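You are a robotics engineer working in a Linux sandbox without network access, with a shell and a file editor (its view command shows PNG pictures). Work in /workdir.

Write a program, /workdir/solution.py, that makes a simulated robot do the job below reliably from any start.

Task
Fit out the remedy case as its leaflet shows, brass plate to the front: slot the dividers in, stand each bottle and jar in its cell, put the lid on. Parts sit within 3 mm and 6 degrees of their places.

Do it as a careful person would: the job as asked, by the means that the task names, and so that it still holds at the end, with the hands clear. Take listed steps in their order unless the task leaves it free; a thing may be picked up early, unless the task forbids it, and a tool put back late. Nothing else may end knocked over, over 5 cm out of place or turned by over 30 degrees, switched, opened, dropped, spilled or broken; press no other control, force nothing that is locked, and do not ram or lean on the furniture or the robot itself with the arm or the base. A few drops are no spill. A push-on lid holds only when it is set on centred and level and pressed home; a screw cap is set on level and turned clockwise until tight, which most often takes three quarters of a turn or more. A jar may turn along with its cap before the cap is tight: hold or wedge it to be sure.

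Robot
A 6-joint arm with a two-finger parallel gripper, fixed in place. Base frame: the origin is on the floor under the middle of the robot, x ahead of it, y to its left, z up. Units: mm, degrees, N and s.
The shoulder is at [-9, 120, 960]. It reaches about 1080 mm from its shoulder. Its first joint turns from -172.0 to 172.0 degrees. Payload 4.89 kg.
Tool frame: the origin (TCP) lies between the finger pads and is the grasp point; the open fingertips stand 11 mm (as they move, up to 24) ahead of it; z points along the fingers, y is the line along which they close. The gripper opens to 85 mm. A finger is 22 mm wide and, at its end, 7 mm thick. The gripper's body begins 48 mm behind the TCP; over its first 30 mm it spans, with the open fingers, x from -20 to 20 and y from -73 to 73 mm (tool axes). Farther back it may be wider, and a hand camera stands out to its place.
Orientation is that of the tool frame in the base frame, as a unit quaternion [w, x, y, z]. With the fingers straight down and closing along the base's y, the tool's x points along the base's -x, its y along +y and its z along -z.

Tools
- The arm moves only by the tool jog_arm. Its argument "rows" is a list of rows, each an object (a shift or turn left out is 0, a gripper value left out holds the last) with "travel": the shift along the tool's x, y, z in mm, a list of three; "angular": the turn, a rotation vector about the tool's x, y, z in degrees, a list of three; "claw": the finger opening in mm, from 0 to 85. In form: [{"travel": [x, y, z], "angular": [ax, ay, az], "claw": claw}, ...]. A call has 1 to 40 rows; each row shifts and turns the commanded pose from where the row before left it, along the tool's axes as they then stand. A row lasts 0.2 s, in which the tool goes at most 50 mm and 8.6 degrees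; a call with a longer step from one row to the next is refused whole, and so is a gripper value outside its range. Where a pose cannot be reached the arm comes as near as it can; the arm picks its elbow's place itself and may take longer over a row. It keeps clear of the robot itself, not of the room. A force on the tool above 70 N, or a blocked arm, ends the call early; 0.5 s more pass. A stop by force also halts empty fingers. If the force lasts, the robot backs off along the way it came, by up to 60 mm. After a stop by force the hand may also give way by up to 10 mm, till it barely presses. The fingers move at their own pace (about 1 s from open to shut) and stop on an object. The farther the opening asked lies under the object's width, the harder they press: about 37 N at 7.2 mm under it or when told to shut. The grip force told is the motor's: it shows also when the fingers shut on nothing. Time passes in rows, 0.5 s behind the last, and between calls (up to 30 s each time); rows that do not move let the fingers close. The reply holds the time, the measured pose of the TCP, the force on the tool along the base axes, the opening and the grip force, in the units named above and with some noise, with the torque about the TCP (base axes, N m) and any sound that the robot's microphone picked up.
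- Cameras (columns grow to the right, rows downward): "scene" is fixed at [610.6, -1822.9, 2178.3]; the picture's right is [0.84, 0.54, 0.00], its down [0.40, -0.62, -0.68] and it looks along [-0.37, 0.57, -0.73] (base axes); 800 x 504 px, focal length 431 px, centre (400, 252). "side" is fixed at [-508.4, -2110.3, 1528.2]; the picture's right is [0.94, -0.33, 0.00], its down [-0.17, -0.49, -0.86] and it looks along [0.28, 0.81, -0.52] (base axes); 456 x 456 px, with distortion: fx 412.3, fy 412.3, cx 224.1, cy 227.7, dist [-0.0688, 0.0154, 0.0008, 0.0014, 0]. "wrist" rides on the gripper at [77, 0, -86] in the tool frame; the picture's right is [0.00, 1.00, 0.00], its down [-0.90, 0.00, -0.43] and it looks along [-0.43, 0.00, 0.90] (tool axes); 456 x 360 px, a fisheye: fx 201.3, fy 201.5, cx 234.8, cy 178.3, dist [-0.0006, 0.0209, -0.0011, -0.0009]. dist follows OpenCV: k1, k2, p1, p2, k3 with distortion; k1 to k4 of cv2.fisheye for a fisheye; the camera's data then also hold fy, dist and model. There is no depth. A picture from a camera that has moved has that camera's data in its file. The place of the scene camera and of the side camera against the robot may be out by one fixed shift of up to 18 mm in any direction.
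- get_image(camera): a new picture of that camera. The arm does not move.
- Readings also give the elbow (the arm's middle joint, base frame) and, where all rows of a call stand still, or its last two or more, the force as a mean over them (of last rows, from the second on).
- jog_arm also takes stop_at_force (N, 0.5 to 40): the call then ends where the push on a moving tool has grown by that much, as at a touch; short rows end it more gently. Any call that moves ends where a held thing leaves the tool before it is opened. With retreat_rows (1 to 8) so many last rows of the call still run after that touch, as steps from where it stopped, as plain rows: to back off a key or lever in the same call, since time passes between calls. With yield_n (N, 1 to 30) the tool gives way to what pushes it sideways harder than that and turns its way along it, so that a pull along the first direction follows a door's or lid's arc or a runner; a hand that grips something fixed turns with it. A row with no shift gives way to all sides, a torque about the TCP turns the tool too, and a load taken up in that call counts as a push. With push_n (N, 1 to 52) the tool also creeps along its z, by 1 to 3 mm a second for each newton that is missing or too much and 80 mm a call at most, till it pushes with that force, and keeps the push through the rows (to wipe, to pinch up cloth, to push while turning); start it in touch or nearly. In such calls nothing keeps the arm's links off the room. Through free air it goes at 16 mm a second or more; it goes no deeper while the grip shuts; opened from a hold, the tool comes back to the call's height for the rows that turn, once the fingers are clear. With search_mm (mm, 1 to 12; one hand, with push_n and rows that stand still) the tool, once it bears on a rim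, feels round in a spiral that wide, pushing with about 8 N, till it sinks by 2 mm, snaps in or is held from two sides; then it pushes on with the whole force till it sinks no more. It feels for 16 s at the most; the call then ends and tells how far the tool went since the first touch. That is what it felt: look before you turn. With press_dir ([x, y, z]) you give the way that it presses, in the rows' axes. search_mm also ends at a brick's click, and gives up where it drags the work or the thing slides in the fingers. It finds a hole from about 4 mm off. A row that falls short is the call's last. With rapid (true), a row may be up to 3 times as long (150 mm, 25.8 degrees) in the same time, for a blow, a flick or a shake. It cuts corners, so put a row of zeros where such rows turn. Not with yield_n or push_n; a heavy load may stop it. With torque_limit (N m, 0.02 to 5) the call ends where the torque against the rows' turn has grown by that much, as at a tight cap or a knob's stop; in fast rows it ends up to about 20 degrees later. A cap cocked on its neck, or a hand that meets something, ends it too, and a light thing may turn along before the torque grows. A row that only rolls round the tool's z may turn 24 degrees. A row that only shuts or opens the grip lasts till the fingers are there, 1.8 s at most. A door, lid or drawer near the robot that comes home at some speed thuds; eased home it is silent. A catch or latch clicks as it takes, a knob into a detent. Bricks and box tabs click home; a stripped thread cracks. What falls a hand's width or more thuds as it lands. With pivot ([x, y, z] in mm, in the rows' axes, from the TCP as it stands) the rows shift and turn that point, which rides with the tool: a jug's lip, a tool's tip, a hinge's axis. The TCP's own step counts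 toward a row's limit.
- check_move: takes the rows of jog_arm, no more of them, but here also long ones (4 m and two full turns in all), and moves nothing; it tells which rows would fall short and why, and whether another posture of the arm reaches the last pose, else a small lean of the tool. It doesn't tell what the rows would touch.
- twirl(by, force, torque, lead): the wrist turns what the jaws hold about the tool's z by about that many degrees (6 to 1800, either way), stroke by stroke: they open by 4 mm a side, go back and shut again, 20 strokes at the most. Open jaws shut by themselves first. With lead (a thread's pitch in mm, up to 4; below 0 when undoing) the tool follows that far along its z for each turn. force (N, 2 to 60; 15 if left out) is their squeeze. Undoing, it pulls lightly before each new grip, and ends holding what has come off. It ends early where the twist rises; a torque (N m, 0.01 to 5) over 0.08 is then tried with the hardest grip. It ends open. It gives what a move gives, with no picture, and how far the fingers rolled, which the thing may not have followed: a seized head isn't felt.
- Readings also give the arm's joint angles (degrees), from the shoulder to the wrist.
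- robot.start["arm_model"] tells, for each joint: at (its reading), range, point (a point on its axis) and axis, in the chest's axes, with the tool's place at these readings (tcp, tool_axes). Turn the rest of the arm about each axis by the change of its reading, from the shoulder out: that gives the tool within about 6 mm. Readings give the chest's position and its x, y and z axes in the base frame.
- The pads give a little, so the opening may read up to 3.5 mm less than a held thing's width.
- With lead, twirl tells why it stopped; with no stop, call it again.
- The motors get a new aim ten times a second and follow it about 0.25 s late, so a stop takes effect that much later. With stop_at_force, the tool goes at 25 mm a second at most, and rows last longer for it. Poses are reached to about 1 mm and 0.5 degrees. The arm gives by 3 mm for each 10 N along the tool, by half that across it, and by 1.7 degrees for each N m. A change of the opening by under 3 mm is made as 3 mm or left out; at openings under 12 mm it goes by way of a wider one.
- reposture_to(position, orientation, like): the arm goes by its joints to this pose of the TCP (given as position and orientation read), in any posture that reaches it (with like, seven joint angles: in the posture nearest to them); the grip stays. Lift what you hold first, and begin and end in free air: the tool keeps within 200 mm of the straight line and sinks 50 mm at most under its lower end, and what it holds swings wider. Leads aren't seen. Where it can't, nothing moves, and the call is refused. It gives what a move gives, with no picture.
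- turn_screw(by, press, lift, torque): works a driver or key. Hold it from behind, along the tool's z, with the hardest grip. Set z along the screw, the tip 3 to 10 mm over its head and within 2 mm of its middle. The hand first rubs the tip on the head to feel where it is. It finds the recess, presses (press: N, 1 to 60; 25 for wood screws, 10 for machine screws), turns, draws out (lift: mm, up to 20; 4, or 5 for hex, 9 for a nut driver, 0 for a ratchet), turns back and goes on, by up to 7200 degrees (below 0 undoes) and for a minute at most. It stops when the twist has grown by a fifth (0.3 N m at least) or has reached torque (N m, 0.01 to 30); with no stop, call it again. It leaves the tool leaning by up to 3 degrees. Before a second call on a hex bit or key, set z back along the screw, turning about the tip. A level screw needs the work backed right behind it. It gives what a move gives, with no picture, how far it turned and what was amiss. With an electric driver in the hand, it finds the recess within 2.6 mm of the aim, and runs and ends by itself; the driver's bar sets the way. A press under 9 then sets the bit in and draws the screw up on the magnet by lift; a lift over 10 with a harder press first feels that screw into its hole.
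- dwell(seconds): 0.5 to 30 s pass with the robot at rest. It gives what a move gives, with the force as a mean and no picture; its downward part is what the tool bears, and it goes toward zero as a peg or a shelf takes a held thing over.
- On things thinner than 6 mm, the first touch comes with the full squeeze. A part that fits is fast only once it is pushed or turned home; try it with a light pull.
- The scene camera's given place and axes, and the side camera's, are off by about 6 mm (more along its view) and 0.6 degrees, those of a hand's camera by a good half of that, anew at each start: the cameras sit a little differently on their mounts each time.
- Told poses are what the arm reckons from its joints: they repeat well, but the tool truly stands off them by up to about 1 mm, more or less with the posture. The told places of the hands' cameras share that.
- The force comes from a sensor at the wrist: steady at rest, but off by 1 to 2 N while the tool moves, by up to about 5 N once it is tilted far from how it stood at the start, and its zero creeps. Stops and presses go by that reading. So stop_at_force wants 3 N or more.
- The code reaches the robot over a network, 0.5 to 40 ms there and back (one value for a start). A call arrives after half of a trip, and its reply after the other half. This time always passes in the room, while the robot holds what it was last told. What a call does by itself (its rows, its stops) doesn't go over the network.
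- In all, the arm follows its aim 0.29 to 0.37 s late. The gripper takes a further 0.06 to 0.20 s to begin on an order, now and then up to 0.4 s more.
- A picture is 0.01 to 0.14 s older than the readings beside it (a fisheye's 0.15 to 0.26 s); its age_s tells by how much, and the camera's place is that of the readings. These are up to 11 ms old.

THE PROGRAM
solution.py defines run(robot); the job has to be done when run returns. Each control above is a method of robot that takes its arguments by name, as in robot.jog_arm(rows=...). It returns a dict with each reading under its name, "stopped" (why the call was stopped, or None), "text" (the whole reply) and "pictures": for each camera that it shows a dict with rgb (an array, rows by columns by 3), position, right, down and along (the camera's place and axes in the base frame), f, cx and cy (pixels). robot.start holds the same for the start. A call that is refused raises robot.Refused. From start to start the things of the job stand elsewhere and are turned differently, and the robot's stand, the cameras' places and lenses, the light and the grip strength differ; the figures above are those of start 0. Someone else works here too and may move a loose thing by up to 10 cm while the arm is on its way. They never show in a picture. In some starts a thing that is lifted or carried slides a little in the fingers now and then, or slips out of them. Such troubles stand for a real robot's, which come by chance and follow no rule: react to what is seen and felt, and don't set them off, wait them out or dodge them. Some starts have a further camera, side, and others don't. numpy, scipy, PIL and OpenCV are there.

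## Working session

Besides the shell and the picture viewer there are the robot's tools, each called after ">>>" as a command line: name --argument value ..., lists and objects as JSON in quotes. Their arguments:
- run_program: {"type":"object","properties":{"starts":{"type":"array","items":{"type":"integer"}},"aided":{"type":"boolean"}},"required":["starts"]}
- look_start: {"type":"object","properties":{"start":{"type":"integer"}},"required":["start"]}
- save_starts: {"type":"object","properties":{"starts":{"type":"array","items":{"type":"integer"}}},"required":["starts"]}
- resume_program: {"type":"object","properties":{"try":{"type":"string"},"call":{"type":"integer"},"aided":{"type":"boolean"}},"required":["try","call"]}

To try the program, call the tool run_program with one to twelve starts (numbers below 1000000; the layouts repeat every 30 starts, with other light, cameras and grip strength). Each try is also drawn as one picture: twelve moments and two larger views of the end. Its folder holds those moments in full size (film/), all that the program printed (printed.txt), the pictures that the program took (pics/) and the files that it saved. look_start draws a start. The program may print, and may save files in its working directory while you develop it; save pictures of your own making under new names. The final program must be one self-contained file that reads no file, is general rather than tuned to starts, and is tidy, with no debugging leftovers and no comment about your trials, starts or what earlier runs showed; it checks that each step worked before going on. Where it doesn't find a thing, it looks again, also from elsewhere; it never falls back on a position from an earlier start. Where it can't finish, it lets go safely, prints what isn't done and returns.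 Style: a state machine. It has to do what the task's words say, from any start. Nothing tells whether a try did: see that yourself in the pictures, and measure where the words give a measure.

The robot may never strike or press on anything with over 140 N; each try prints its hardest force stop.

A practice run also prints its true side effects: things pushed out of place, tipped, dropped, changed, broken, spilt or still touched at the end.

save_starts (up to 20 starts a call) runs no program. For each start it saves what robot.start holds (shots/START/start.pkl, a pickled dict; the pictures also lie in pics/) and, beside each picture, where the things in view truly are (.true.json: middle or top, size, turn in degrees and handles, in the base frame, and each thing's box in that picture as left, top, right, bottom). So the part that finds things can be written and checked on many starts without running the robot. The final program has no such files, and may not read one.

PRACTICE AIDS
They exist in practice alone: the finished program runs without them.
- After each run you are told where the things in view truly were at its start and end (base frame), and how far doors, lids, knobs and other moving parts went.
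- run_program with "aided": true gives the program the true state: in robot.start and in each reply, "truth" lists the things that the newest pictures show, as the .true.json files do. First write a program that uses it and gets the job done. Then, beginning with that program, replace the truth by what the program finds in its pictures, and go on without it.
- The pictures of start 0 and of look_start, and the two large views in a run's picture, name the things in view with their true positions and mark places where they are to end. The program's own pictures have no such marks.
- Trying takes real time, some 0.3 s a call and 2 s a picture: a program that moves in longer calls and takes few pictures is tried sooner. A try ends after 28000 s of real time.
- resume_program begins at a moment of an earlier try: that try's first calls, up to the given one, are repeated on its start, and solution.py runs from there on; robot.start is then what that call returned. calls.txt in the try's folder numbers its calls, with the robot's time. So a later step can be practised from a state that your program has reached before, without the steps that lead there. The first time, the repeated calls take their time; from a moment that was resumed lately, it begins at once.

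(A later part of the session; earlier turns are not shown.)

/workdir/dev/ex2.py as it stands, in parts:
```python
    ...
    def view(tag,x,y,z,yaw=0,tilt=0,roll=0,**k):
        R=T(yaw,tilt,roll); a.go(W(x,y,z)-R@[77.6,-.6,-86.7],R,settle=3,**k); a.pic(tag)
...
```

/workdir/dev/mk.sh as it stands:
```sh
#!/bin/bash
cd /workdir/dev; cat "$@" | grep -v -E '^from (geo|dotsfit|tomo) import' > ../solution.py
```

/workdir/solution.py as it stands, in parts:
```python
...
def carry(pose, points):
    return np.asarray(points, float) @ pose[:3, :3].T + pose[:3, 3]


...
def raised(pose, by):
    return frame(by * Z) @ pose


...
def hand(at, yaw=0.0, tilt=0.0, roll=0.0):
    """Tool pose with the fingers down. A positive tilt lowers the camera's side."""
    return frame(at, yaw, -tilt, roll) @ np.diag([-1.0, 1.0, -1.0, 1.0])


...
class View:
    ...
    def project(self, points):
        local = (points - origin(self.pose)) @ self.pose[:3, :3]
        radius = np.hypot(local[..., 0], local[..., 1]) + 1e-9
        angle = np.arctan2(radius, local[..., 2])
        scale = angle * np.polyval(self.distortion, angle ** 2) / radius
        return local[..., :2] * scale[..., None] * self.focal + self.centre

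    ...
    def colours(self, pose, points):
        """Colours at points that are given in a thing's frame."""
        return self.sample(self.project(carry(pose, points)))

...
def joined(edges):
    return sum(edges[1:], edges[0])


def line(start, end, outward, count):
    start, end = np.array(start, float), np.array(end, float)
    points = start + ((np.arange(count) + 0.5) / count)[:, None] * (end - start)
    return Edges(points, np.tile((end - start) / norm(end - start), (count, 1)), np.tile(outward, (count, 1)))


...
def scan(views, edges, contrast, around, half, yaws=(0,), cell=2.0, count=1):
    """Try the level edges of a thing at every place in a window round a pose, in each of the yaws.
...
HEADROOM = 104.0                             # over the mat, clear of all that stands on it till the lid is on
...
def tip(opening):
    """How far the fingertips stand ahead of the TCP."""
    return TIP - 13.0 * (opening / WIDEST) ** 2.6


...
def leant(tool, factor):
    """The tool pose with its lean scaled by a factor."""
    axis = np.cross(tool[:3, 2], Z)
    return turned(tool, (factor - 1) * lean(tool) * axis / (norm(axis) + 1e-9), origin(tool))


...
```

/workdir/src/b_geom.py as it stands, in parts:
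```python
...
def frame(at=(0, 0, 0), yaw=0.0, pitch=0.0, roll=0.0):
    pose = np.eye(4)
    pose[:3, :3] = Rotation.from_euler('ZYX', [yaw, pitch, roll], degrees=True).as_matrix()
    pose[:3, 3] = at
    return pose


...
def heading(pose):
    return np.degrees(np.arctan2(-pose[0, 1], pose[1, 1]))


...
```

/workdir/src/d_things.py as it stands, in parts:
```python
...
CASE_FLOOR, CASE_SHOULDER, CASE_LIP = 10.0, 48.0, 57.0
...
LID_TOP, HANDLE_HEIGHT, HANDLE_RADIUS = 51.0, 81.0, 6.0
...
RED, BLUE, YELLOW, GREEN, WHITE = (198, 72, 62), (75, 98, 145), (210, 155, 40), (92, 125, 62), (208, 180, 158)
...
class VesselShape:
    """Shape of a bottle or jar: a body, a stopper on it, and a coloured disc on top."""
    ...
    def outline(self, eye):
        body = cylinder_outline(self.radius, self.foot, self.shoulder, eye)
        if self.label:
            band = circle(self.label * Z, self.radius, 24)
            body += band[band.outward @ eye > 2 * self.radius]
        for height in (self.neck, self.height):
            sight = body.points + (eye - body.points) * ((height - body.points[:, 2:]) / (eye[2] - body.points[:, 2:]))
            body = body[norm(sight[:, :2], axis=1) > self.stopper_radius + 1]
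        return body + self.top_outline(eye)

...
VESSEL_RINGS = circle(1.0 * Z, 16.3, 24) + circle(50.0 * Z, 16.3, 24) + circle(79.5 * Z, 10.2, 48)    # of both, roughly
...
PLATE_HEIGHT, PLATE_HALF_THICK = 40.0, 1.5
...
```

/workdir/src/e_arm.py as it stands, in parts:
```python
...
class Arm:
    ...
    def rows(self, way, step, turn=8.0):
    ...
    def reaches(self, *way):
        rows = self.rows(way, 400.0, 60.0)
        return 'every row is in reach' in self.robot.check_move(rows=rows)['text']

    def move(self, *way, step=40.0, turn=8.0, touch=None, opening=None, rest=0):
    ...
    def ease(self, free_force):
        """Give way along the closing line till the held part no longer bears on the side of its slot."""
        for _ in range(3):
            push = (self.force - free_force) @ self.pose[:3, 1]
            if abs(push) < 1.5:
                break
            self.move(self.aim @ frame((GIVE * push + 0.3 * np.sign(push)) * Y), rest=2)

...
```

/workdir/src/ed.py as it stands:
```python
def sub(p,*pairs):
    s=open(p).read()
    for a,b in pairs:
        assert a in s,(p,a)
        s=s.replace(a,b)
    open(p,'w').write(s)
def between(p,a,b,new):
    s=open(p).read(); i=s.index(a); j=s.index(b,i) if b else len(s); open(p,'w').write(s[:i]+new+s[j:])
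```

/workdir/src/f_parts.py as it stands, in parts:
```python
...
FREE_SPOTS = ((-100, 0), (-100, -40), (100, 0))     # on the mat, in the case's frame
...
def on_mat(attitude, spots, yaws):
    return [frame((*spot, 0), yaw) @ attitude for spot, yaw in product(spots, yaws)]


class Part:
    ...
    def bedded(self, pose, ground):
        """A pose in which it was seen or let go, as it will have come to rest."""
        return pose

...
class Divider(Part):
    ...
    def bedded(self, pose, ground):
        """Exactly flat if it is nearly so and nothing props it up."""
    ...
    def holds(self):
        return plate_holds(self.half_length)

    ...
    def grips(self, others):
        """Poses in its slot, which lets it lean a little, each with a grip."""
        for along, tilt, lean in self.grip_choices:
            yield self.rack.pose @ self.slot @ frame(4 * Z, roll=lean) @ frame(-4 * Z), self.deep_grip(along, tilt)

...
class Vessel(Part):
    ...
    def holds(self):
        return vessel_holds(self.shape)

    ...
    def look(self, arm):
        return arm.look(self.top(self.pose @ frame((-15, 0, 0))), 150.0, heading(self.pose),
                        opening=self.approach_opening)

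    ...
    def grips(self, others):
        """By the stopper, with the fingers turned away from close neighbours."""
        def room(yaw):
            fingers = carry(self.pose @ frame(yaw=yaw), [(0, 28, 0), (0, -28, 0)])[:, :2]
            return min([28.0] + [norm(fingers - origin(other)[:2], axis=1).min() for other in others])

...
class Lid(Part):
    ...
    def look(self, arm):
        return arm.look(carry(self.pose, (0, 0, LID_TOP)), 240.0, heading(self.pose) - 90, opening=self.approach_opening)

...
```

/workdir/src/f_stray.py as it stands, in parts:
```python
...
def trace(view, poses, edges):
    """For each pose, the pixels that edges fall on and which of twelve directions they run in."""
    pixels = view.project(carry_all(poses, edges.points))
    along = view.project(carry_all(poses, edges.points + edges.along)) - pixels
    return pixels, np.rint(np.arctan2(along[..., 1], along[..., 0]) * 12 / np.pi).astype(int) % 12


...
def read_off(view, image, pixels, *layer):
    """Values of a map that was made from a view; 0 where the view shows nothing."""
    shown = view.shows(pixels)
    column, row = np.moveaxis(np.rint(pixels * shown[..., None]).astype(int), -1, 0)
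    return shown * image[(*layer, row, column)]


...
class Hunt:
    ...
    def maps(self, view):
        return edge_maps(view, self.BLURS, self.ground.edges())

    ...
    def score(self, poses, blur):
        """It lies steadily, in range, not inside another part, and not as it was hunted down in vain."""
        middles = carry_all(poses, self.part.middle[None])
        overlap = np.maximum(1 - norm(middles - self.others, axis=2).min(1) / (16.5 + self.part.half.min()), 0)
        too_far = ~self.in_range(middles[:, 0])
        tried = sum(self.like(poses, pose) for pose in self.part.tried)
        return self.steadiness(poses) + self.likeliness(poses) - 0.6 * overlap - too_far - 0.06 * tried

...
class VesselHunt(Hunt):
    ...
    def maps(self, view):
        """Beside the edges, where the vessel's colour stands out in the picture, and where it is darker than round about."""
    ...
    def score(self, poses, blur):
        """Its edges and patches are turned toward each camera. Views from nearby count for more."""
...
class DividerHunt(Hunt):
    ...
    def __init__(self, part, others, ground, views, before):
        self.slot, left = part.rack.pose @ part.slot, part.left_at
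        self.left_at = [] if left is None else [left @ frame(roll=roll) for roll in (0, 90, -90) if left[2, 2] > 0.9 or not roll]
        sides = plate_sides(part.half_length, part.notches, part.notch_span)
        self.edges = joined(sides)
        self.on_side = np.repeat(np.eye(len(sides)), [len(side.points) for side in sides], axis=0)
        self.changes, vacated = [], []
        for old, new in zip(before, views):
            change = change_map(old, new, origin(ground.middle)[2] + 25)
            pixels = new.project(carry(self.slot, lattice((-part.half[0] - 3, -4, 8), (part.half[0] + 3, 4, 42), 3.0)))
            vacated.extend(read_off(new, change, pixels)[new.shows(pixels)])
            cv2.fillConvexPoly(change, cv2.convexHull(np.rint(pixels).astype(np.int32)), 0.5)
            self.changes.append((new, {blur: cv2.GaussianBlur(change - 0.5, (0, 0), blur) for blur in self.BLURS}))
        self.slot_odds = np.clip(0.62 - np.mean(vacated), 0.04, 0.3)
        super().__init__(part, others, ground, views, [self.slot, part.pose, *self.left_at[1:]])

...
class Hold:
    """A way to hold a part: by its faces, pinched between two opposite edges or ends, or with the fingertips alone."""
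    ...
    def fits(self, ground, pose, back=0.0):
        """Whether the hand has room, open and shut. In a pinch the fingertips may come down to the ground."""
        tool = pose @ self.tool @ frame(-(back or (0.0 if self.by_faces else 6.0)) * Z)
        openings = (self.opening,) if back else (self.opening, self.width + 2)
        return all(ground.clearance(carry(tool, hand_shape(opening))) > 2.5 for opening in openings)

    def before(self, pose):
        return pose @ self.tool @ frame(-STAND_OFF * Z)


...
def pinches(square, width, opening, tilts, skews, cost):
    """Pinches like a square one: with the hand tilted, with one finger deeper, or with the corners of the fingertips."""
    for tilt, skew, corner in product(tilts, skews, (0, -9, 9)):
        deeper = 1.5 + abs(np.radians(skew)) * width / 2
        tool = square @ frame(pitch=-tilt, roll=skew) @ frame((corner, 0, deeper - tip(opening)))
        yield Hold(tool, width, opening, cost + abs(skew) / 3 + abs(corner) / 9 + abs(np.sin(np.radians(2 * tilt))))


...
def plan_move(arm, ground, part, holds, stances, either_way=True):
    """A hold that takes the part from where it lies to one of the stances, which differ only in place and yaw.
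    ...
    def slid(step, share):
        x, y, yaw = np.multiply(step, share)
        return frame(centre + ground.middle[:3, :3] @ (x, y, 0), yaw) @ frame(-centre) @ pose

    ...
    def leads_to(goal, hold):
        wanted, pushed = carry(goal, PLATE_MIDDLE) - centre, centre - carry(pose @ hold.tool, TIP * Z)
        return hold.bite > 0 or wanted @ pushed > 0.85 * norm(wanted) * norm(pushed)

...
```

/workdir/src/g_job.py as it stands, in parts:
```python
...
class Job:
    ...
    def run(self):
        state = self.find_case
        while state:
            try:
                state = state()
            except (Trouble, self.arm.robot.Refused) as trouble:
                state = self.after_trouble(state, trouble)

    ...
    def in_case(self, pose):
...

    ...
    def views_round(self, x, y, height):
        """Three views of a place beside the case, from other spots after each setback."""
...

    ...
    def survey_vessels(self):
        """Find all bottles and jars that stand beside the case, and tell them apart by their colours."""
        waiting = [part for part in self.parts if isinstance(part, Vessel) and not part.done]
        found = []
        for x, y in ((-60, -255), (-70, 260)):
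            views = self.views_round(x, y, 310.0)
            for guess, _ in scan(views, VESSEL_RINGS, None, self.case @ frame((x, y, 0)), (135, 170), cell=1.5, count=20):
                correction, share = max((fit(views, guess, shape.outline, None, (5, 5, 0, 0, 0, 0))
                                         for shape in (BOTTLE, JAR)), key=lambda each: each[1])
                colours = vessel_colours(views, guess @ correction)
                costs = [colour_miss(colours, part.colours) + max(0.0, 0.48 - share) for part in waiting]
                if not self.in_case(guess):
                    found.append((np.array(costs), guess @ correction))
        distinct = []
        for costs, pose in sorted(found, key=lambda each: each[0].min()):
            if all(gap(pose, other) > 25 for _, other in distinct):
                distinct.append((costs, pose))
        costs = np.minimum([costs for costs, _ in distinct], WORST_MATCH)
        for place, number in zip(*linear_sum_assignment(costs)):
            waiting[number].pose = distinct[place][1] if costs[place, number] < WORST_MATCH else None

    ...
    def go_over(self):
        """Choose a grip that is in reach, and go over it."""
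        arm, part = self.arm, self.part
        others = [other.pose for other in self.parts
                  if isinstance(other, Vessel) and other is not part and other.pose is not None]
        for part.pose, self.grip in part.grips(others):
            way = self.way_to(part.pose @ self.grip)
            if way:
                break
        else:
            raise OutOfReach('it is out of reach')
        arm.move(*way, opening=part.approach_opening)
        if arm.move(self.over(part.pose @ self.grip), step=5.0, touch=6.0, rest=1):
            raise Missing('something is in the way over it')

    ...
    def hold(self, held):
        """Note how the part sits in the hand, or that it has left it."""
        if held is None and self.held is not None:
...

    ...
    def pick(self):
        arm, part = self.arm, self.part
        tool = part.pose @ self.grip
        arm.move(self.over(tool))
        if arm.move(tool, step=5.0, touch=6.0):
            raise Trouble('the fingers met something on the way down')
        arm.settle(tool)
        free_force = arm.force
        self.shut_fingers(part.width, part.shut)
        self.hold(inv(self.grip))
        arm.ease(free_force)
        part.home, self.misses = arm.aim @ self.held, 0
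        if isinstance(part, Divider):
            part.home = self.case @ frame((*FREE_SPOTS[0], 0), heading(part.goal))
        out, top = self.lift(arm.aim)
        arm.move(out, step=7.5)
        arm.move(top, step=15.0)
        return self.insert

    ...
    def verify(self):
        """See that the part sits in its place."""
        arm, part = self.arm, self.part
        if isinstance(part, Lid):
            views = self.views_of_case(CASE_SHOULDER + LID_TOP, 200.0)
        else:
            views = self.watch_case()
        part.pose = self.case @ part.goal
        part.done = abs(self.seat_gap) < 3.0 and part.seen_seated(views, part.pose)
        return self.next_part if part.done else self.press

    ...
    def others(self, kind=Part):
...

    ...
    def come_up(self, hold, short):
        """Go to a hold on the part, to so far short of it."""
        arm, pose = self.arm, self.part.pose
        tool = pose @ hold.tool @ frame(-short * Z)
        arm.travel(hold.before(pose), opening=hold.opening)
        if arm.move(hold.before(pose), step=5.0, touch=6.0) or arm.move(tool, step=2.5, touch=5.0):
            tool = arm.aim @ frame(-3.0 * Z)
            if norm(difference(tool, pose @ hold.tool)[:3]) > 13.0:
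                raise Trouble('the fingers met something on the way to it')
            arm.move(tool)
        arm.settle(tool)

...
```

```bash
cd /workdir/src; python - <<'E'
from ed import *
sub('g_job.py',
("""        self.hold(inv(self.grip))
        arm.ease(free_force)
        part.home, self.misses = arm.aim @ self.held, 0
        if isinstance(part, Divider):
            part.home = self.case @ frame((*FREE_SPOTS[0], 0), heading(part.goal))
""","""        self.hold(inv(self.grip))
        part.home, self.misses = part.pose, 0
        if isinstance(part, Divider):
            part.home = self.case @ frame((*FREE_SPOTS[0], 0), heading(part.goal))
        arm.ease(free_force)
"""),
("except (Trouble, self.arm.robot.Refused) as trouble:","except (Trouble, self.arm.robot.Refused, ValueError, cv2.error) as trouble:"))
sub('e_arm.py',
("""        rows = self.rows(way, 400.0, 60.0)
        return 'every row is in reach' in self.robot.check_move(rows=rows)['text']
""","""        try:
            return 'every row is in reach' in self.robot.check_move(rows=self.rows(way, 400.0, 60.0))['text']
        except self.robot.Refused:
            return False
"""))
E
awk 'length>120{print FILENAME":"FNR": "$0}' [a-g]_*.py; cat x_dev.py | head -80
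```

```text
d_things.py:63:         """Points on and round it as seen from that side, whence each shows, and how its colour and darkness count there."""
d_things.py:65:         bands += ((3, -0.3, 0.7), (51, -0.7, 1.5), (69, 1, 0)) if self.label else ((4, 0.5, -0.5), (51, 1, -1), (72, -1, 0))
d_things.py:74: BOTTLE = VesselShape(radius=15.9, foot=1.0, shoulder=47.0, stopper_radius=10.3, neck=60.0, height=78.0, disc_radius=10.3,
d_things.py:113:     """How far each seen colour is from the wanted one, and how far it can be trusted. Glare and blur may only bleach it."""
d_things.py:177:     """The look of the case's rim from above its two ends. Later pictures are laid on it to see how the case has moved."""
d_things.py:211:     return joined([line(middle + HANDLE_RADIUS * outward - 32 * Y, middle + HANDLE_RADIUS * outward + 32 * Y, outward, 10)
f_parts.py:161:         """Lists of poses to set it down in, the most useful first: upright, slanting out of an end of the case, flat."""
f_parts.py:162:         slanting = [[frame((0, 66 * end, CASE_FLOOR + 13), roll=54 * end) @ frame((20, self.half_length * end, 0), -90, roll=90)]
f_parts.py:203:         return [on_mat(np.eye(4), FREE_SPOTS, any_yaw)] + [on_mat(lying @ frame(yaw=yaw), FREE_SPOTS[:2], yaws) for yaws, yaw
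f_parts.py:252:         return arm.look(carry(self.pose, (0, 0, LID_TOP)), 240.0, heading(self.pose) - 90, opening=self.approach_opening)
f_stray.py:12:         """Each block is given by its corners, the last at the level that it sets: a later block may cut into an earlier."""
f_stray.py:167:         return self.part.bedded(self.poses[0], self.ground) if self.score(self.poses[:1], self.MEDIUM) > self.LEAST else None
f_stray.py:181:                 steps = self.random.normal(0, size, (6 * len(poses), 6)) * self.random.integers(0, 2, (6 * len(poses), 6))
f_stray.py:231:         """Beside the edges, where the vessel's colour stands out in the picture, and where it is darker than round about."""
f_stray.py:243:             marks, pixels = np.tensordot((2.0, self.part.colours[0] == WHITE), maps[self.FINE][1], 1), view.project(spots)
f_stray.py:258:             edges = read_off(view, edge_map, *trace(view, shown, self.edges)) * np.clip(2 * eye @ self.edges.outward.T, 0, 1)
f_stray.py:281:         self.left_at = [] if left is None else [left @ frame(roll=roll) for roll in (0, 90, -90) if left[2, 2] > 0.9 or not roll]
f_stray.py:362:     for tilt, share, z, opening in product(range(-180, 180, 15), (0, -0.35, 0.35, -0.7, 0.7, -0.9, 0.9), (4, 12, 28, 36),
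f_stray.py:370:     """Pinches like a square one: with the hand tilted, with one finger deeper, or with the corners of the fingertips."""
f_stray.py:385:             holds += pinches(frame((share * half_length, 0, middle), roll=face) @ hand((0, 0, 0), yaw), PLATE_HEIGHT, opening,
f_stray.py:400:             holds.append(Hold(hand(z * Z, yaw, tilt) @ frame((past - tip(2 * radius)) * Z), 2 * radius, 2 * radius + spare,
f_stray.py:432:         fetch = [hold.before(pose), hold.before(pose), tool @ frame(8 * Z), leant(tool, 1.1), raised(tool, HEADROOM + 20)]
f_stray.py:483:             if min(map(room, way)) > min(room(pose), 0) - 0.5 and any(hold.fits(ground, slid(step, 1)) for hold in grips):
f_stray.py:492:             plan = plan_move(arm, ground, divider, [hold for hold in holds if leads_to(goal, hold)], [goal], either_way=False)
g_job.py:174:             for guess, _ in scan(views, VESSEL_RINGS, None, self.case @ frame((x, y, 0)), (135, 170), cell=1.5, count=20):
g_job.py:242:         """The way up from a gripping pose. At the edge of the reach, it bends toward the robot once the part is free."""
g_job.py:407:         return [part for part in self.parts if isinstance(part, kind) and part is not self.part and part.pose is not None]
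g_job.py:503:         if all(part.done or part is self.part for part in self.parts[:-1]) or self.in_case(self.part.pose @ frame(self.part.middle)):

# ---- dev harness
import pickle, time
np.set_printoptions(precision=1, suppress=True, linewidth=200)
LAST={}; LOG=[]; DEV={'job':None,'state':'','truth':None,'lines':[]}
def say(*a): DEV['lines'].append(' '.join(str(x) for x in a))
def _things(t): return (t['things'] if isinstance(t,dict) else t) or []
def _picture(self):
    d=self.robot.get_image(camera='wrist'); j=DEV['job']; DEV['truth']=d.get('truth')
    LOG.append(dict(tag=DEV['state']+' '+j.part.name,p=self.pose[:3,3],R=self.pose[:3,:3],pic=d['pictures']['wrist'],opening=self.opening,truth=d.get('truth'),fix=self.correction,gains=self.gains,case=j.case,held=j.held,part=j.part.pose))
    for t in _things(d.get('truth')):
        if 'short div' in t['name']: continue
        old=LAST.get(t['name']); LAST[t['name']]=np.array(t['centre'])
        if old is not None and norm(old-t['centre'])>9 and not (j.part.name.split()[0] in t['name'] and DEV['state'] not in('locate','search')): say('  ! MOVED',t['name'],old,LAST[t['name']]-old)
    return View(d['pictures']['wrist'],self.pose,self.correction,self.gains)
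Arm.picture=_picture
_note=Arm.note
def _n(self,reply): _note(self,reply); DEV['reply']=reply
Arm.note=_n
_move=Arm.move
def _m(self,*way,**k):
    try: r=_move(self,*way,**k)
    except Trouble as e:
        j=DEV['job']; say('  !',type(e).__name__,'t',DEV['reply']['clock'],'in',DEV['state'],'from pick',(self.pose[:3,3]-(j.part.pose@j.grip)[:3,3]) if j.part.pose is not None and j.grip is not None else '',str(e)[:60]); raise
    if k.get('touch') and not r and DEV['state'] in('insert','regrip','press') and (norm(DEV['reply']['ft_force'])>4 or norm(self.pose[:3,3]-way[-1][:3,3])>2): say('   NOTOUCH',k.get('touch'),self.pose[:3,3]-way[-1][:3,3],np.array(DEV['reply']['ft_force']))
    if r: say('   touch',k.get('touch'),'short of aim',(self.pose[:3,3]-way[-1][:3,3]),'F',np.array(DEV['reply']['ft_force']))
    return r
Arm.move=_m
def truth_of(part,pose):
    if DEV['truth'] is None or pose is None: return ''
    key=part.name.split()[0]; c=carry(pose,part.height/2*Z)
    ts=[t for t in _things(DEV['truth']) if key in t['name']]
    if not ts: return 'unseen'
    t=min(ts,key=lambda t:norm(np.array(t['centre'])-c))
    return f"true {(np.array(t['centre'])-c)@pose[:3,:3]} tilt {t['tilt']}"
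_fit=fit
def fit(views,poses,outline,contrast,spread,**k):
    c,q=_fit(views,poses,outline,contrast,spread,**k)
    if DEV['state'] not in('search','find_case','survey'):
        j=DEV['job']; iscase=outline is CASE_OUTLINE
        say('   fit','#%d'%(len(LOG)-1),'case' if iscase else '',difference(np.eye(4),c),'%.2f'%q,'' if iscase else truth_of(j.part,np.broadcast_to(poses,(len(views),4,4))[-1]@c))
    return c,q
_cm=colour_miss
def colour_miss(a,b):
    r=_cm(a,b)
    if DEV['state'] not in('search','survey'): DEV['lines'][-1]+=' col %.2f'%r
    return r
_rf=Rim.find
def _rim(self,views,guess):
    q,p=_rf(self,views,guess); say('   rim %.2f'%q,difference(DEV['job'].case,p)[[0,1,5]]); return q,p
Rim.find=_rim
_ease=Arm.ease
def _e(self,f):
    a=self.aim; p=(self.force-f)@self.pose[:3,:3]; _ease(self,f)
    if abs(p).max()>1.2: say('   ease',p,'moved %.1f'%difference(a,self.aim)[1],(self.force-f)@self.pose[:3,:3])
Arm.ease=_e
_refine=Hunt.refine
def _r(self,*v):
    q,p=_refine(self,*v); say('   refine #%d %.2f'%(len(LOG)-4,q),truth_of(self.part,p)); return q,p
Hunt.refine=_r
_pm=plan_move
def plan_move(arm,*a,**k):
    r=_pm(arm,*a,**k)
    if r:
        pose,hold,s=r; c=inv(DEV['job'].case)@s
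        say('   plan w',hold.width,hold.opening,'at',np.rint(carry(hold.tool,tip(hold.opening)*Z)),'cost %.1f lean %.0f %.0f twist %.0f %.0f'%(hold.cost,lean(pose@hold.tool),lean(s@hold.tool),twist(pose@hold.tool),twist(s@hold.tool)),'to',np.rint(carry(c,20*Z)),'up %.1f'%c[2,2])
    return r
SNAP=[]
def _plain(o): return {k:v for k,v in vars(o).items() if v is None or isinstance(v,(int,float,np.ndarray,bool,np.bool_,np.floating))}
def snap(j,name):
    SNAP.append(dict(state=name,clock=DEV['reply']['clock'],job=_plain(j),arm=_plain(j.arm),n=j.parts.index(j.part),parts=[_plain(p) for p in j.parts],racks=[j.parts[0].rack.pose,j.parts[4].rack.pose],rim=None if j.rim is None else j.rim.pattern))
def restore(j,s):
    vars(j).update(s['job']); a=dict(s['arm']); a.pop('pose'); a.pop('opening'); vars(j.arm).update(a); j.part=j.parts[s['n']]
    if norm(difference(j.arm.aim,j.arm.pose))>2: j.arm.aim=j.arm.pose
    for p,d in zip(j.parts,s['parts']): vars(p).update({k:v for k,v in d.items() if k in('pose','home','done','setbacks')})
    j.parts[0].rack.pose,j.parts[4].rack.pose=s['racks']
    j.rim=Rim.__new__(Rim); j.rim.flatten=lambda *a: s['rim']; Rim.__init__(j.rim,None,None); del j.rim.flatten
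_at=Job.after_trouble
def _a(self,state,t): say('  ! trouble',str(t)[:120]); return _at(self,state,t)
Job.after_trouble=_a
```

```bash
cd /workdir/src; python - <<'E'
from ed import *
sub('d_things.py',
('''"""Points on and round it as seen from that side, whence each shows, and how its colour and darkness count there."""''',
 '''"""Points on and round it from that side, whence each shows, and how its colour and darkness count there."""'''),
('''        bands += ((3, -0.3, 0.7), (51, -0.7, 1.5), (69, 1, 0)) if self.label else ((4, 0.5, -0.5), (51, 1, -1), (72, -1, 0))
''','''        if self.label:
            bands += ((3, -0.3, 0.7), (51, -0.7, 1.5), (69, 1, 0))
        else:
            bands += ((4, 0.5, -0.5), (51, 1, -1), (72, -1, 0))
'''),
('''BOTTLE = VesselShape(radius=15.9, foot=1.0, shoulder=47.0, stopper_radius=10.3, neck=60.0, height=78.0, disc_radius=10.3,
                     label=43.5)''','''BOTTLE = VesselShape(radius=15.9, foot=1.0, shoulder=47.0, stopper_radius=10.3, neck=60.0, height=78.0,
                     disc_radius=10.3, label=43.5)'''),
('''"""How far each seen colour is from the wanted one, and how far it can be trusted. Glare and blur may only bleach it."""''',
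 '''"""How far each seen colour is from the wanted one, which glare and blur may bleach, and how far it is trusted."""'''),
('''"""The look of the case's rim from above its two ends. Later pictures are laid on it to see how the case has moved."""''',
 '''"""The look of the case's rim from above its two ends. Later pictures laid on it show how the case has moved."""'''),
('''    return joined([line(middle + HANDLE_RADIUS * outward - 32 * Y, middle + HANDLE_RADIUS * outward + 32 * Y, outward, 10)
                   for outward in (across, -across)])
''','''    ends = middle + np.outer((-32, 32), Y)
    return joined([line(*(ends + HANDLE_RADIUS * outward), outward, 10) for outward in (across, -across)])
'''))
sub('f_parts.py',
('''        """Lists of poses to set it down in, the most useful first: upright, slanting out of an end of the case, flat."""
        slanting = [[frame((0, 66 * end, CASE_FLOOR + 13), roll=54 * end) @ frame((20, self.half_length * end, 0), -90, roll=90)]
                    for end in (1, -1)]
''','''        """Lists of poses to set it down in, the most useful first: upright, slanting out of the case, flat."""
        slanting = [[frame((0, 66 * end, CASE_FLOOR + 13), roll=54 * end)
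                     @ frame((20, self.half_length * end, 0), -90, roll=90)] for end in (1, -1)]
'''),
('''        return [on_mat(np.eye(4), FREE_SPOTS, any_yaw)] + [on_mat(lying @ frame(yaw=yaw), FREE_SPOTS[:2], yaws) for yaws, yaw
                                                           in product(((-120, -90, 90, 120), any_yaw), (0, 180))]
''','''        on_its_side = [on_mat(lying @ frame(yaw=yaw), FREE_SPOTS[:2], yaws)
                       for yaws, yaw in product(((-120, -90, 90, 120), any_yaw), (0, 180))]
        return [on_mat(np.eye(4), FREE_SPOTS, any_yaw), *on_its_side]
'''),
('''        return arm.look(carry(self.pose, (0, 0, LID_TOP)), 240.0, heading(self.pose) - 90, opening=self.approach_opening)
''','''        return arm.look(carry(self.pose, LID_TOP * Z), 240.0, heading(self.pose) - 90, opening=self.approach_opening)
'''))
sub('f_stray.py',
('''"""Each block is given by its corners, the last at the level that it sets: a later block may cut into an earlier."""''',
 '''"""A block is given by its corners, the last at the level it sets: a later block may cut into an earlier."""'''),
('''        return self.part.bedded(self.poses[0], self.ground) if self.score(self.poses[:1], self.MEDIUM) > self.LEAST else None
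''','''        is_found = self.score(self.poses[:1], self.MEDIUM)[0] > self.LEAST
        return self.part.bedded(self.poses[0], self.ground) if is_found else None
'''),
('''                steps = self.random.normal(0, size, (6 * len(poses), 6)) * self.random.integers(0, 2, (6 * len(poses), 6))
''','''                steps = self.random.normal(0, size, (6 * len(poses), 6))
                steps *= self.random.integers(0, 2, steps.shape)
'''),
('''"""Beside the edges, where the vessel's colour stands out in the picture, and where it is darker than round about."""''',
 '''"""Beside the edges, where the vessel's colour stands out in the picture, and where there are dark spots."""'''),
('''            marks, pixels = np.tensordot((2.0, self.part.colours[0] == WHITE), maps[self.FINE][1], 1), view.project(spots)
''','''            marks = np.tensordot((2.0, self.part.colours[0] == WHITE), maps[self.FINE][1], 1)
            pixels = view.project(spots)
'''),
('''            edges = read_off(view, edge_map, *trace(view, shown, self.edges)) * np.clip(2 * eye @ self.edges.outward.T, 0, 1)
''','''            in_sight = np.clip(2 * eye @ self.edges.outward.T, 0, 1)
            edges = in_sight * read_off(view, edge_map, *trace(view, shown, self.edges))
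'''),
('''        self.slot, left = part.rack.pose @ part.slot, part.left_at
        self.left_at = [] if left is None else [left @ frame(roll=roll) for roll in (0, 90, -90) if left[2, 2] > 0.9 or not roll]
''','''        self.slot, self.left_at = part.rack.pose @ part.slot, []
        if part.left_at is not None:
            rolls = (0, 90, -90) if part.left_at[2, 2] > 0.9 else (0,)
            self.left_at = [part.left_at @ frame(roll=roll) for roll in rolls]
'''),
('''    for tilt, share, z, opening in product(range(-180, 180, 15), (0, -0.35, 0.35, -0.7, 0.7, -0.9, 0.9), (4, 12, 28, 36),
                                           (20.0, 12.0)):
''','''    shares = (0, -0.35, 0.35, -0.7, 0.7, -0.9, 0.9)
    for tilt, share, z, opening in product(range(-180, 180, 15), shares, (4, 12, 28, 36), (20.0, 12.0)):
'''),
('''"""Pinches like a square one: with the hand tilted, with one finger deeper, or with the corners of the fingertips."""''',
 '''"""Pinches like a square one: with the hand tilted, with one finger deeper, or with the fingertips' corners."""'''),
('''            holds += pinches(frame((share * half_length, 0, middle), roll=face) @ hand((0, 0, 0), yaw), PLATE_HEIGHT, opening,
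                             (0, -20, 20), range(-20, 21, 5), 3 * share ** 2 + (52 - opening) / 6)
''','''            square = frame((share * half_length, 0, middle), roll=face) @ hand((0, 0, 0), yaw)
            cost = 3 * share ** 2 + (52 - opening) / 6
            holds += pinches(square, PLATE_HEIGHT, opening, (0, -20, 20), range(-20, 21, 5), cost)
'''),
('''            holds.append(Hold(hand(z * Z, yaw, tilt) @ frame((past - tip(2 * radius)) * Z), 2 * radius, 2 * radius + spare,
                              cost + abs(yaw) / 8 + (10 - past) ** 2 / 40 + (18 - spare) / 5))
''','''            tool = hand(z * Z, yaw, tilt) @ frame((past - tip(2 * radius)) * Z)
            cost += abs(yaw) / 8 + (10 - past) ** 2 / 40 + (18 - spare) / 5
            holds.append(Hold(tool, 2 * radius, 2 * radius + spare, cost))
'''),
('''        tool = pose @ hold.tool
        fetch = [hold.before(pose), hold.before(pose), tool @ frame(8 * Z), leant(tool, 1.1), raised(tool, HEADROOM + 20)]
''','''        tool, before = pose @ hold.tool, hold.before(pose)
        fetch = [before, before, tool @ frame(8 * Z), leant(tool, 1.1), raised(tool, HEADROOM + 20)]
'''),
('''            if min(map(room, way)) > min(room(pose), 0) - 0.5 and any(hold.fits(ground, slid(step, 1)) for hold in grips):
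''','''            is_free = min(map(room, way)) > min(room(pose), 0) - 0.5
            if is_free and any(hold.fits(ground, slid(step, 1)) for hold in grips):
'''),
('''            plan = plan_move(arm, ground, divider, [hold for hold in holds if leads_to(goal, hold)], [goal], either_way=False)
''','''            useful = [hold for hold in holds if leads_to(goal, hold)]
            plan = plan_move(arm, ground, divider, useful, [goal], either_way=False)
'''))
sub('g_job.py',
('''            views = self.views_round(x, y, 310.0)
            for guess, _ in scan(views, VESSEL_RINGS, None, self.case @ frame((x, y, 0)), (135, 170), cell=1.5, count=20):
''','''            views, around = self.views_round(x, y, 310.0), self.case @ frame((x, y, 0))
            for guess, _ in scan(views, VESSEL_RINGS, None, around, (135, 170), cell=1.5, count=20):
'''),
('''"""The way up from a gripping pose. At the edge of the reach, it bends toward the robot once the part is free."""''',
 '''"""The way up from a gripping pose. At full reach, it bends toward the robot once the part is free."""'''),
('''        return [part for part in self.parts if isinstance(part, kind) and part is not self.part and part.pose is not None]
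''','''        return [part for part in self.parts
                if isinstance(part, kind) and part is not self.part and part.pose is not None]
'''),
('''        if all(part.done or part is self.part for part in self.parts[:-1]) or self.in_case(self.part.pose @ frame(self.part.middle)):
''','''        is_last = all(part.done or part is self.part for part in self.parts[:-1])
        if is_last or self.in_case(self.part.pose @ frame(self.part.middle)):
'''),
('''        others = [other.pose for other in self.parts
                  if isinstance(other, Vessel) and other is not part and other.pose is not None]
        for part.pose, self.grip in part.grips(others):
''','''        for part.pose, self.grip in part.grips([other.pose for other in self.others(Vessel)]):
'''))
E
awk 'length>120{print FILENAME":"FNR": "$0}' [a-g]_*.py
./mk.sh
python - <<'E'
import ast,re,collections
s=open('/workdir/solution.py').read(); t=ast.parse(s)
loads=collections.Counter(); stores=collections.defaultdict(list)
for n in ast.walk(t):
    if isinstance(n,ast.Name):
        if isinstance(n.ctx,ast.Load): loads[n.id]+=1
        else: stores[n.id].append(n.lineno)
    elif isinstance(n,ast.Attribute):
        if isinstance(n.ctx,ast.Load): loads[n.attr]+=1
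        else: stores[n.attr].append(n.lineno)
    elif isinstance(n,(ast.FunctionDef,ast.ClassDef)): stores[n.name].append(n.lineno)
    elif isinstance(n,(ast.Import,ast.ImportFrom)):
        for a in n.names: stores[a.asname or a.name].append(n.lineno)
print('unused',{k:v for k,v in stores.items() if not loads[k] and k!='_'})
for f in ast.walk(t):
    if isinstance(f,ast.FunctionDef):
        l={n.id for n in ast.walk(f) if isinstance(n,ast.Name) and isinstance(n.ctx,ast.Load)}
        st={n.id for n in ast.walk(f) if isinstance(n,ast.Name) and isinstance(n.ctx,ast.Store)}
        un=(st-l-{'_'}); ua=[a.arg for a in f.args.args if a.arg not in l and a.arg not in('self','cls')]
        if un or ua: print(f.name,f.lineno,un,ua)
import builtins
print('undefined',[n.id for n in ast.walk(t) if isinstance(n,ast.Name) and isinstance(n.ctx,ast.Load) and n.id not in stores and not hasattr(builtins,n.id) and n.id not in {a.arg for a in ast.walk(t) if isinstance(a,ast.arg)}])
L=s.split('\n')
for i,l in enumerate(L):
    if l.startswith('# ----'): print(i+1,[x for x in L[i-3:i]], len(l))
print(len(L))
E
```

```text
unused {'__add__': [154], '__getitem__': [158]}
bedded 876 set() ['ground']
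measure_held 884 set() ['view', 'pose']
grips 935 set() ['others']
grips 1095 set() ['others']
score 1323 set() ['blur']
verify 2003 {'arm'} []
undefined []
21 ['from scipy.spatial.transform import Rotation', '', ''] 102
95 ['    counts = np.ceil(abs(np.subtract(opposite, corner)) / spacing - 0.25).astype(int) + 1', '    return np.stack(np.meshgrid(*map(np.linspace, corner, opposite, counts)), -1).reshape(-1, 3)', ''] 102
348 ['    return correction(step), share / (1 - 0.65 * sum(each.blinded for each in found) / len(rows))', '', ''] 102
633 ['    return sides + [joined([pair(*[(x + 2 * way, z) for z in notch_span], -way * X, 1 + 4 // len(notches))', '                            for x, way in product(notches, (-1, 1))])]', ''] 102
837 ["        raise OutOfReach('no viewpoint is in reach')", '', ''] 102
1131 ['    return parts + [Vessel(*entry) for entry in PLAN] + [Lid()]', '', ''] 101
1636 ['                return plan', '    return None', ''] 102
2175
```

```bash
cd /workdir/src; python - <<'E'
from ed import *
import glob,re
sub('g_job.py',('''        """See that the part sits in its place."""
        arm, part = self.arm, self.part
''','''        """See that the part sits in its place."""
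        part = self.part
'''))
for p in sorted(glob.glob('[a-g]_*.py')):
    s=open(p).read().strip('\n')+'\n'
    s=re.sub(r'^# -{20,} (.*)$',lambda m:'# '+'-'*(117-len(m[1]))+' '+m[1],s,flags=re.M)
    open(p,'w').write(s if p[0]=='a' else '\n\n'+s)
E
./mk.sh; grep -n -B3 '^# -----' ../solution.py | cut -c1-60 | head -50; grep -n -i -E 'truth|start [0-9]|trial|debug|todo|earlier run|open\(|pickle' ../solution.py; cat t_sv.py; cat t_vr.py | head -30; cat t_vpl.py | head -30; nproc
```

```text
18-from scipy.spatial.transform import Rotation
19-
20-
21:# -------------------------------------------------------
--
93-    return np.stack(np.meshgrid(*map(np.linspace, corner,
94-
95-
96:# -------------------------------------------------------
--
346-    return correction(step), share / (1 - 0.65 * sum(eac
347-
348-
349:# ------------------------------------------------------
--
632-                            for x, way in product(notche
633-
634-
635:# ------------------------------------------------------
--
836-        raise OutOfReach('no viewpoint is in reach')
837-
838-
839:# ------------------------------------------------------
--
1130-    return parts + [Vessel(*entry) for entry in PLAN] +
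1131-
1132-
1133:# -----------------------------------------------------
--
1636-    return None
1637-
1638-
1639:# -----------------------------------------------------
import sys
exec(open('lib.py').read())
cv2.setNumThreads(1)
_lsa=linear_sum_assignment; _scan=scan; M={}
def linear_sum_assignment(C): M['C']=C; return _lsa(C)
def scan(*a,**k): r=_scan(*a,**k); M['scan'].append(r); return r
def one(f):
    d=pickle.load(open(f,'rb')); L=d['L']; case=d['case']
    if len(L)!=24: return []
    g=colour_balance([V(e,d['fix']) for e in L[1:7]],case)
    for e in L: e['gains']=g
    j=Job.__new__(Job); j.parts=all_parts(); j.case=case; j.views_round=lambda x,y,h:[V(e) for e in (L[12:15] if y<0 else L[15:18])]; M['scan']=[]
    j.survey_vessels(); C=M['C']; a,b=_lsa(C); tot=C[a,b].sum(); T={t['name']:t for e in L[12:18] for t in things(e['truth'])}; out=[]
    for i,k in zip(a,b):
        p=j.parts[5+k]; t=frame([t for n,t in T.items() if p.name.split()[0] in n][0]['centre']); C2=C.copy(); C2[i,k]=1; m=C2[_lsa(C2)].sum()-tot
        rank=min([n for r in M['scan'] for n,(g,_) in enumerate(r) if gap(g,t)<8]+[99])
        out.append((-1 if p.pose is None else m if gap(p.pose,t)<5 else -2,f[16:-4],p.name[:4],C[i,k],rank,np.delete(C,a,0).min()))
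    return out
if __name__=='__main__':
    from multiprocessing import Pool
    O=sum(Pool(2).map(one,sorted(glob.glob('/workdir/dev/sv_*.pkl'))),[])
    print(len(O),' | '.join('%.3f %s %s %.2f r%d'%o[:5] for o in sorted(O)[:14]))
    print('ranks',[(o[4],o[1],o[2]) for o in sorted(O,key=lambda o:-o[4])[:10]]); print('false',sorted({(round(float(o[5]),2),o[1]) for o in O})[:8])
import sys
exec(open('lib.py').read())
cv2.setNumThreads(1)
cl=functools.lru_cache(1)(load)
def cases(pat):
    out=[]
    for f in sorted(glob.glob(f'/workdir/runs/{pat}/snap.pkl')):
        run=f.split('/')[3]; S=[s for s in pickle.load(open(f,'rb')) if s['state']=='hunt']
        import re
        blocks=open(f.replace('snap.pkl','dev.txt')).read().split('\nhunt ')[1:]
        out+=[(run,s,int(re.search(r'refine #(\d+)',b).group(1))-10) for s,b in zip(S,blocks) if 5<=s['n']<15 and 'refine' in b]
    return out
def one(k):
    run,s,i=CS[k]; L=cl(run); parts=all_parts(); parts[0].rack.pose,parts[4].rack.pose=s['racks']
    for q in s['parts']:
        p=[p for p in parts if np.allclose(p.goal,q['goal'])][0]; p.pose,p.done=q['pose'],q['done']
    part=[p for p in parts if p.name==L[i]['tag'][5:]][0]; case=L[i]['case']; others=[p for p in parts if p is not part and p.pose is not None]; G=Ground.round_case(case,parts[:5],others)
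    tr=lambda p:([t for e in L[i:i+10] for t in things(e['truth']) if p.name.split()[0] in t['name']] or [dict(centre=[0,0,0],tilt=0)])[-1]
    t=tr(part); views=[V(e) for e in L[i:i+10]]; vs=[p for p in others if isinstance(p,Vessel)]; txt=''
    for o in parts:
        if o is not part and o.pose is None:
            P=VesselHunt(o,vs,G,views).best_guess(); txt+=' | %s %s'%(o.name[:5],None if P is None else np.rint(carry(P,o.middle)-tr(o)['centre']).astype(int))
    H=VesselHunt(part,vs,G,views); s0=H.score(H.poses,H.MEDIUM); d=norm(carry_all(H.poses,part.middle[None])[:,0]-t['centre'],axis=1)
    rank=[n for n,p in enumerate(H.places()) if norm(p-t['centre'])<45]; res=[]
    for j in range(i+10,i+22,4):
        es=L[j:j+4]
        if len(es)<4 or any(e['tag']!=L[i]['tag'] for e in es): break
        cv=[V(e) for e in es]; pl=[carry(v.tool,CAMERA+215*Z) for v in cv]
        if norm((pl[0]-pl[1])[:2])>30: break
        pl=np.min(pl,0)
exec(open('t_vh.py').read().split("if __name__")[0])
class A:
    def route(self,*w): return True
for k,(run,c) in enumerate(cases()):
    part,others,G=setup(run,c); P=pickle.load(open(f'/workdir/dev/vf_{run}_{c["n"]}_{c["sweep"][0]}.pkl','rb'))
    part.pose=part.bedded(P,G); e=carry(part.pose,part.middle)-c['truth']['centre']
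    if is_upright(part.pose): continue
    t0=time.time()
    for i,st in enumerate(part.stances()):
        r=plan_move(A(),G,part,part.holds(),[c['case']@s for s in st])
        if r: break
    print(k,part.name[:6],c['truth']['tilt'],np.round(e,1),'%.1fs'%(time.time()-t0),r and (i,r[1].width,r[1].opening,np.rint(carry(r[1].tool,23*Z)),'cost %.1f lean %.0f %.0f twist %.0f %.0f'%(r[1].cost,lean(r[0]@r[1].tool),lean(r[2]@r[1].tool),twist(r[0]@r[1].tool),twist(r[2]@r[1].tool))))
2
```

```bash
cd /workdir/src; (timeout 250 python t_vr.py '030*' 2>&1 | tail -12 | cut -c1-200); (timeout 100 python t_vpl.py 2>&1 | tail -8 | cut -c1-200); head -c 1500 t_h2.py; echo; head -c 1500 t_pl.py
```

```text
0 150 rose j t0 rank [0] wide 0.27/0.26 0.37(243) 0.45(1) 0.46(1)
1 186 rose j t0 rank [0] wide 0.29/0.25 0.36(242) 0.41(0) 0.22(325)
2 197 violet t0 rank [] wide -1.00/0.26 0.34(306) 0.21(275) 0.24(653)
3 197 violet t0 rank [] wide -1.00/0.25 0.31(280) 0.21(712) 0.22(706)
4 197 violet t0 rank [] wide -1.00/0.25 0.32(282) 0.20(279) 0.23(658) | sage  [ 0 -1  0]
5 197 violet t0 rank [] wide -1.00/0.26 0.33(307) 0.21(662) 0.20(278) | sage  [-1  0  0]
6 197 violet t0 rank [] wide -1.00/0.26 0.34(308) 0.22(663) 0.24(653)
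7 197 violet t0 rank [0] wide 0.38/0.25 0.52(1) 0.31(278) 0.22(718)
40 thyme  90 [-0.5 -0.2 -0.5] 0.1s (0, 31.8, 49.8, array([ 0., -0., 43.]), 'cost 4.7 lean 33 60 twist 73 61')
41 yarrow 90 [-1.4 -0.7 -0.5] 0.4s (1, 31.8, 49.8, array([10.,  0., 40.]), 'cost 0.3 lean 15 15 twist 116 116')
44 rose j 90 [-0.5  0.3  0.1] 0.1s (0, 33.0, 51.0, array([-4.,  0., 32.]), 'cost 0.6 lean 45 45 twist 79 45')
45 linden 90 [ 0.  -0.7  1.1] 0.6s (2, 33.0, 41.0, array([-0., -0., 10.]), 'cost 7.7 lean 33 33 twist 116 84')
46 hawtho 105 [-0.7  0.3  0.8] 0.1s (0, 31.8, 49.8, array([-9.,  0., 31.]), 'cost 0.0 lean 42 60 twist 50 78')
47 arnica 90 [ 0.4 -0.6 -0.7] 0.1s (0, 31.8, 49.8, array([-4.,  0., 33.]), 'cost 0.6 lean 30 60 twist 72 78')
48 yarrow 90 [-0.5  0.3 -0.7] 0.1s (0, 31.8, 49.8, array([ 4.,  0., 32.]), 'cost 0.6 lean 45 45 twist 89 45')
50 rose j 90 [ 0.5 -0.7 -0.1] 0.1s (0, 33.0, 51.0, array([ 4.,  0., 45.]), 'cost 1.2 lean 30 60 twist 55 60')
from lib import *
CAL=pickle.load(open('cals.pkl','rb'))
ims=[]
for s,n in ((7,'thyme'),(7,'hawthorn'),(8,'arnica'),(1,'yarrow'),(7,'sage'),(1,'linden')):
    L=load(f'010_start{s}'); C,fix=CAL[s]; e=[e for e in L if e['tag']=='hand '+n][0]; v=V(e,fix)
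    t=[t for t in things(e['truth']) if n in t['name']][0]; H=80 if 'jar' in t['name'] else 78; M=JAR if H==80 else BOTTLE
    P=frame(np.array(t['centre'])-[0,0,H/2-(C[2,3]-752)],heading(C))
    ims.append(draw(v,P,M.outline,k=5,box=(64,110)))
save('a',grid(ims,6))

import sys
exec(open('lib.py').read())
run,k=sys.argv[1],int(sys.argv[2])
S=[s for s in pickle.load(open(f'/workdir/runs/{run}/snap.pkl','rb')) if s['state']=='fetch'][k]
parts=all_parts(); part,_,G=scene(dict(snap=S,case=S['job']['case'],name=parts[S['n']].name)); c=S['job']['case']
print((inv(c)@part.pose)[:3])
class A:
    n=0
    def route(s,*w):
        s.n+=1
        if s.n<int(sys.argv[3]): print('   at',np.rint(origin(inv(c)@w[2])),'z',w[2][:3,2],'x',w[2][:3,0],'twist %.0f'%twist(w[2]))
        return None
for i,st in enumerate(part.stances()):
    a=A(); plan_move(a,G,part,all_holds(part.half_length),[c@s for s in st]); print('kind',i,a.n)
a=A(); plan_slide(a,G,part); print('slide',a.n)
```

```bash
cd /workdir/runs; ls | tail -30; for d in 031* 039*; do echo $d hunts $(grep -c '^hunt' $d/dev.txt) fetch $(grep -c '^fetch' $d/dev.txt) slide $(grep -c '^slide' $d/dev.txt) drops $(grep -c 'Dropped' $d/dev.txt) moved $(grep -c MOVED $d/dev.txt); done; grep -l '^slide' */dev.txt; grep -B3 -A1 'Dropped' */dev.txt | grep -i ' lid' | head
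```

```text
030_start188
030_start189
030_start193
030_start194
030_start197
030_start199
031_start197
031_start199
031_start210
031_start211
031_start212
031_start213
031_start214
031_start215
031_start216
031_start217
031_start218
031_start219
039_start249
039_start250
039_start252
039_start258
039_start313
039_start336
039_start339
039_start345
039_start349
039_start373
039_start377
039_start405
031_start197 hunts 0 fetch 0 slide 0 drops 0 moved 0
031_start199 hunts 0 fetch 0 slide 0 drops 0 moved 0
031_start210 hunts 7 fetch 7 slide 1 drops 3 moved 0
031_start211 hunts 9 fetch 0 slide 0 drops 0 moved 0
031_start212 hunts 0 fetch 0 slide 0 drops 0 moved 0
031_start213 hunts 0 fetch 0 slide 0 drops 0 moved 0
031_start214 hunts 0 fetch 0 slide 0 drops 1 moved 0
031_start215 hunts 0 fetch 0 slide 0 drops 0 moved 0
031_start216 hunts 0 fetch 0 slide 0 drops 0 moved 0
031_start217 hunts 0 fetch 0 slide 0 drops 0 moved 0
031_start218 hunts 0 fetch 0 slide 0 drops 0 moved 0
031_start219 hunts 0 fetch 0 slide 0 drops 1 moved 0
039_start249 hunts 0 fetch 0 slide 0 drops 0 moved 1
039_start250 hunts 0 fetch 0 slide 0 drops 0 moved 0
039_start252 hunts 0 fetch 0 slide 0 drops 0 moved 0
039_start258 hunts 0 fetch 0 slide 0 drops 0 moved 0
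039_start313 hunts 0 fetch 0 slide 0 drops 0 moved 0
039_start336 hunts 0 fetch 0 slide 0 drops 0 moved 0
039_start339 hunts 0 fetch 0 slide 0 drops 0 moved 1
039_start345 hunts 0 fetch 0 slide 0 drops 0 moved 0
039_start349 hunts 0 fetch 0 slide 0 drops 0 moved 0
039_start373 hunts 0 fetch 0 slide 0 drops 0 moved 0
039_start377 hunts 0 fetch 0 slide 0 drops 0 moved 0
039_start405 hunts 0 fetch 0 slide 0 drops 0 moved 0
026_start103/dev.txt
026_start104/dev.txt
026_start107/dev.txt
031_start210/dev.txt
014_start5/dev.txt-pick lid t 861.6
014_start5/dev.txt-start_over lid t 870.2
```

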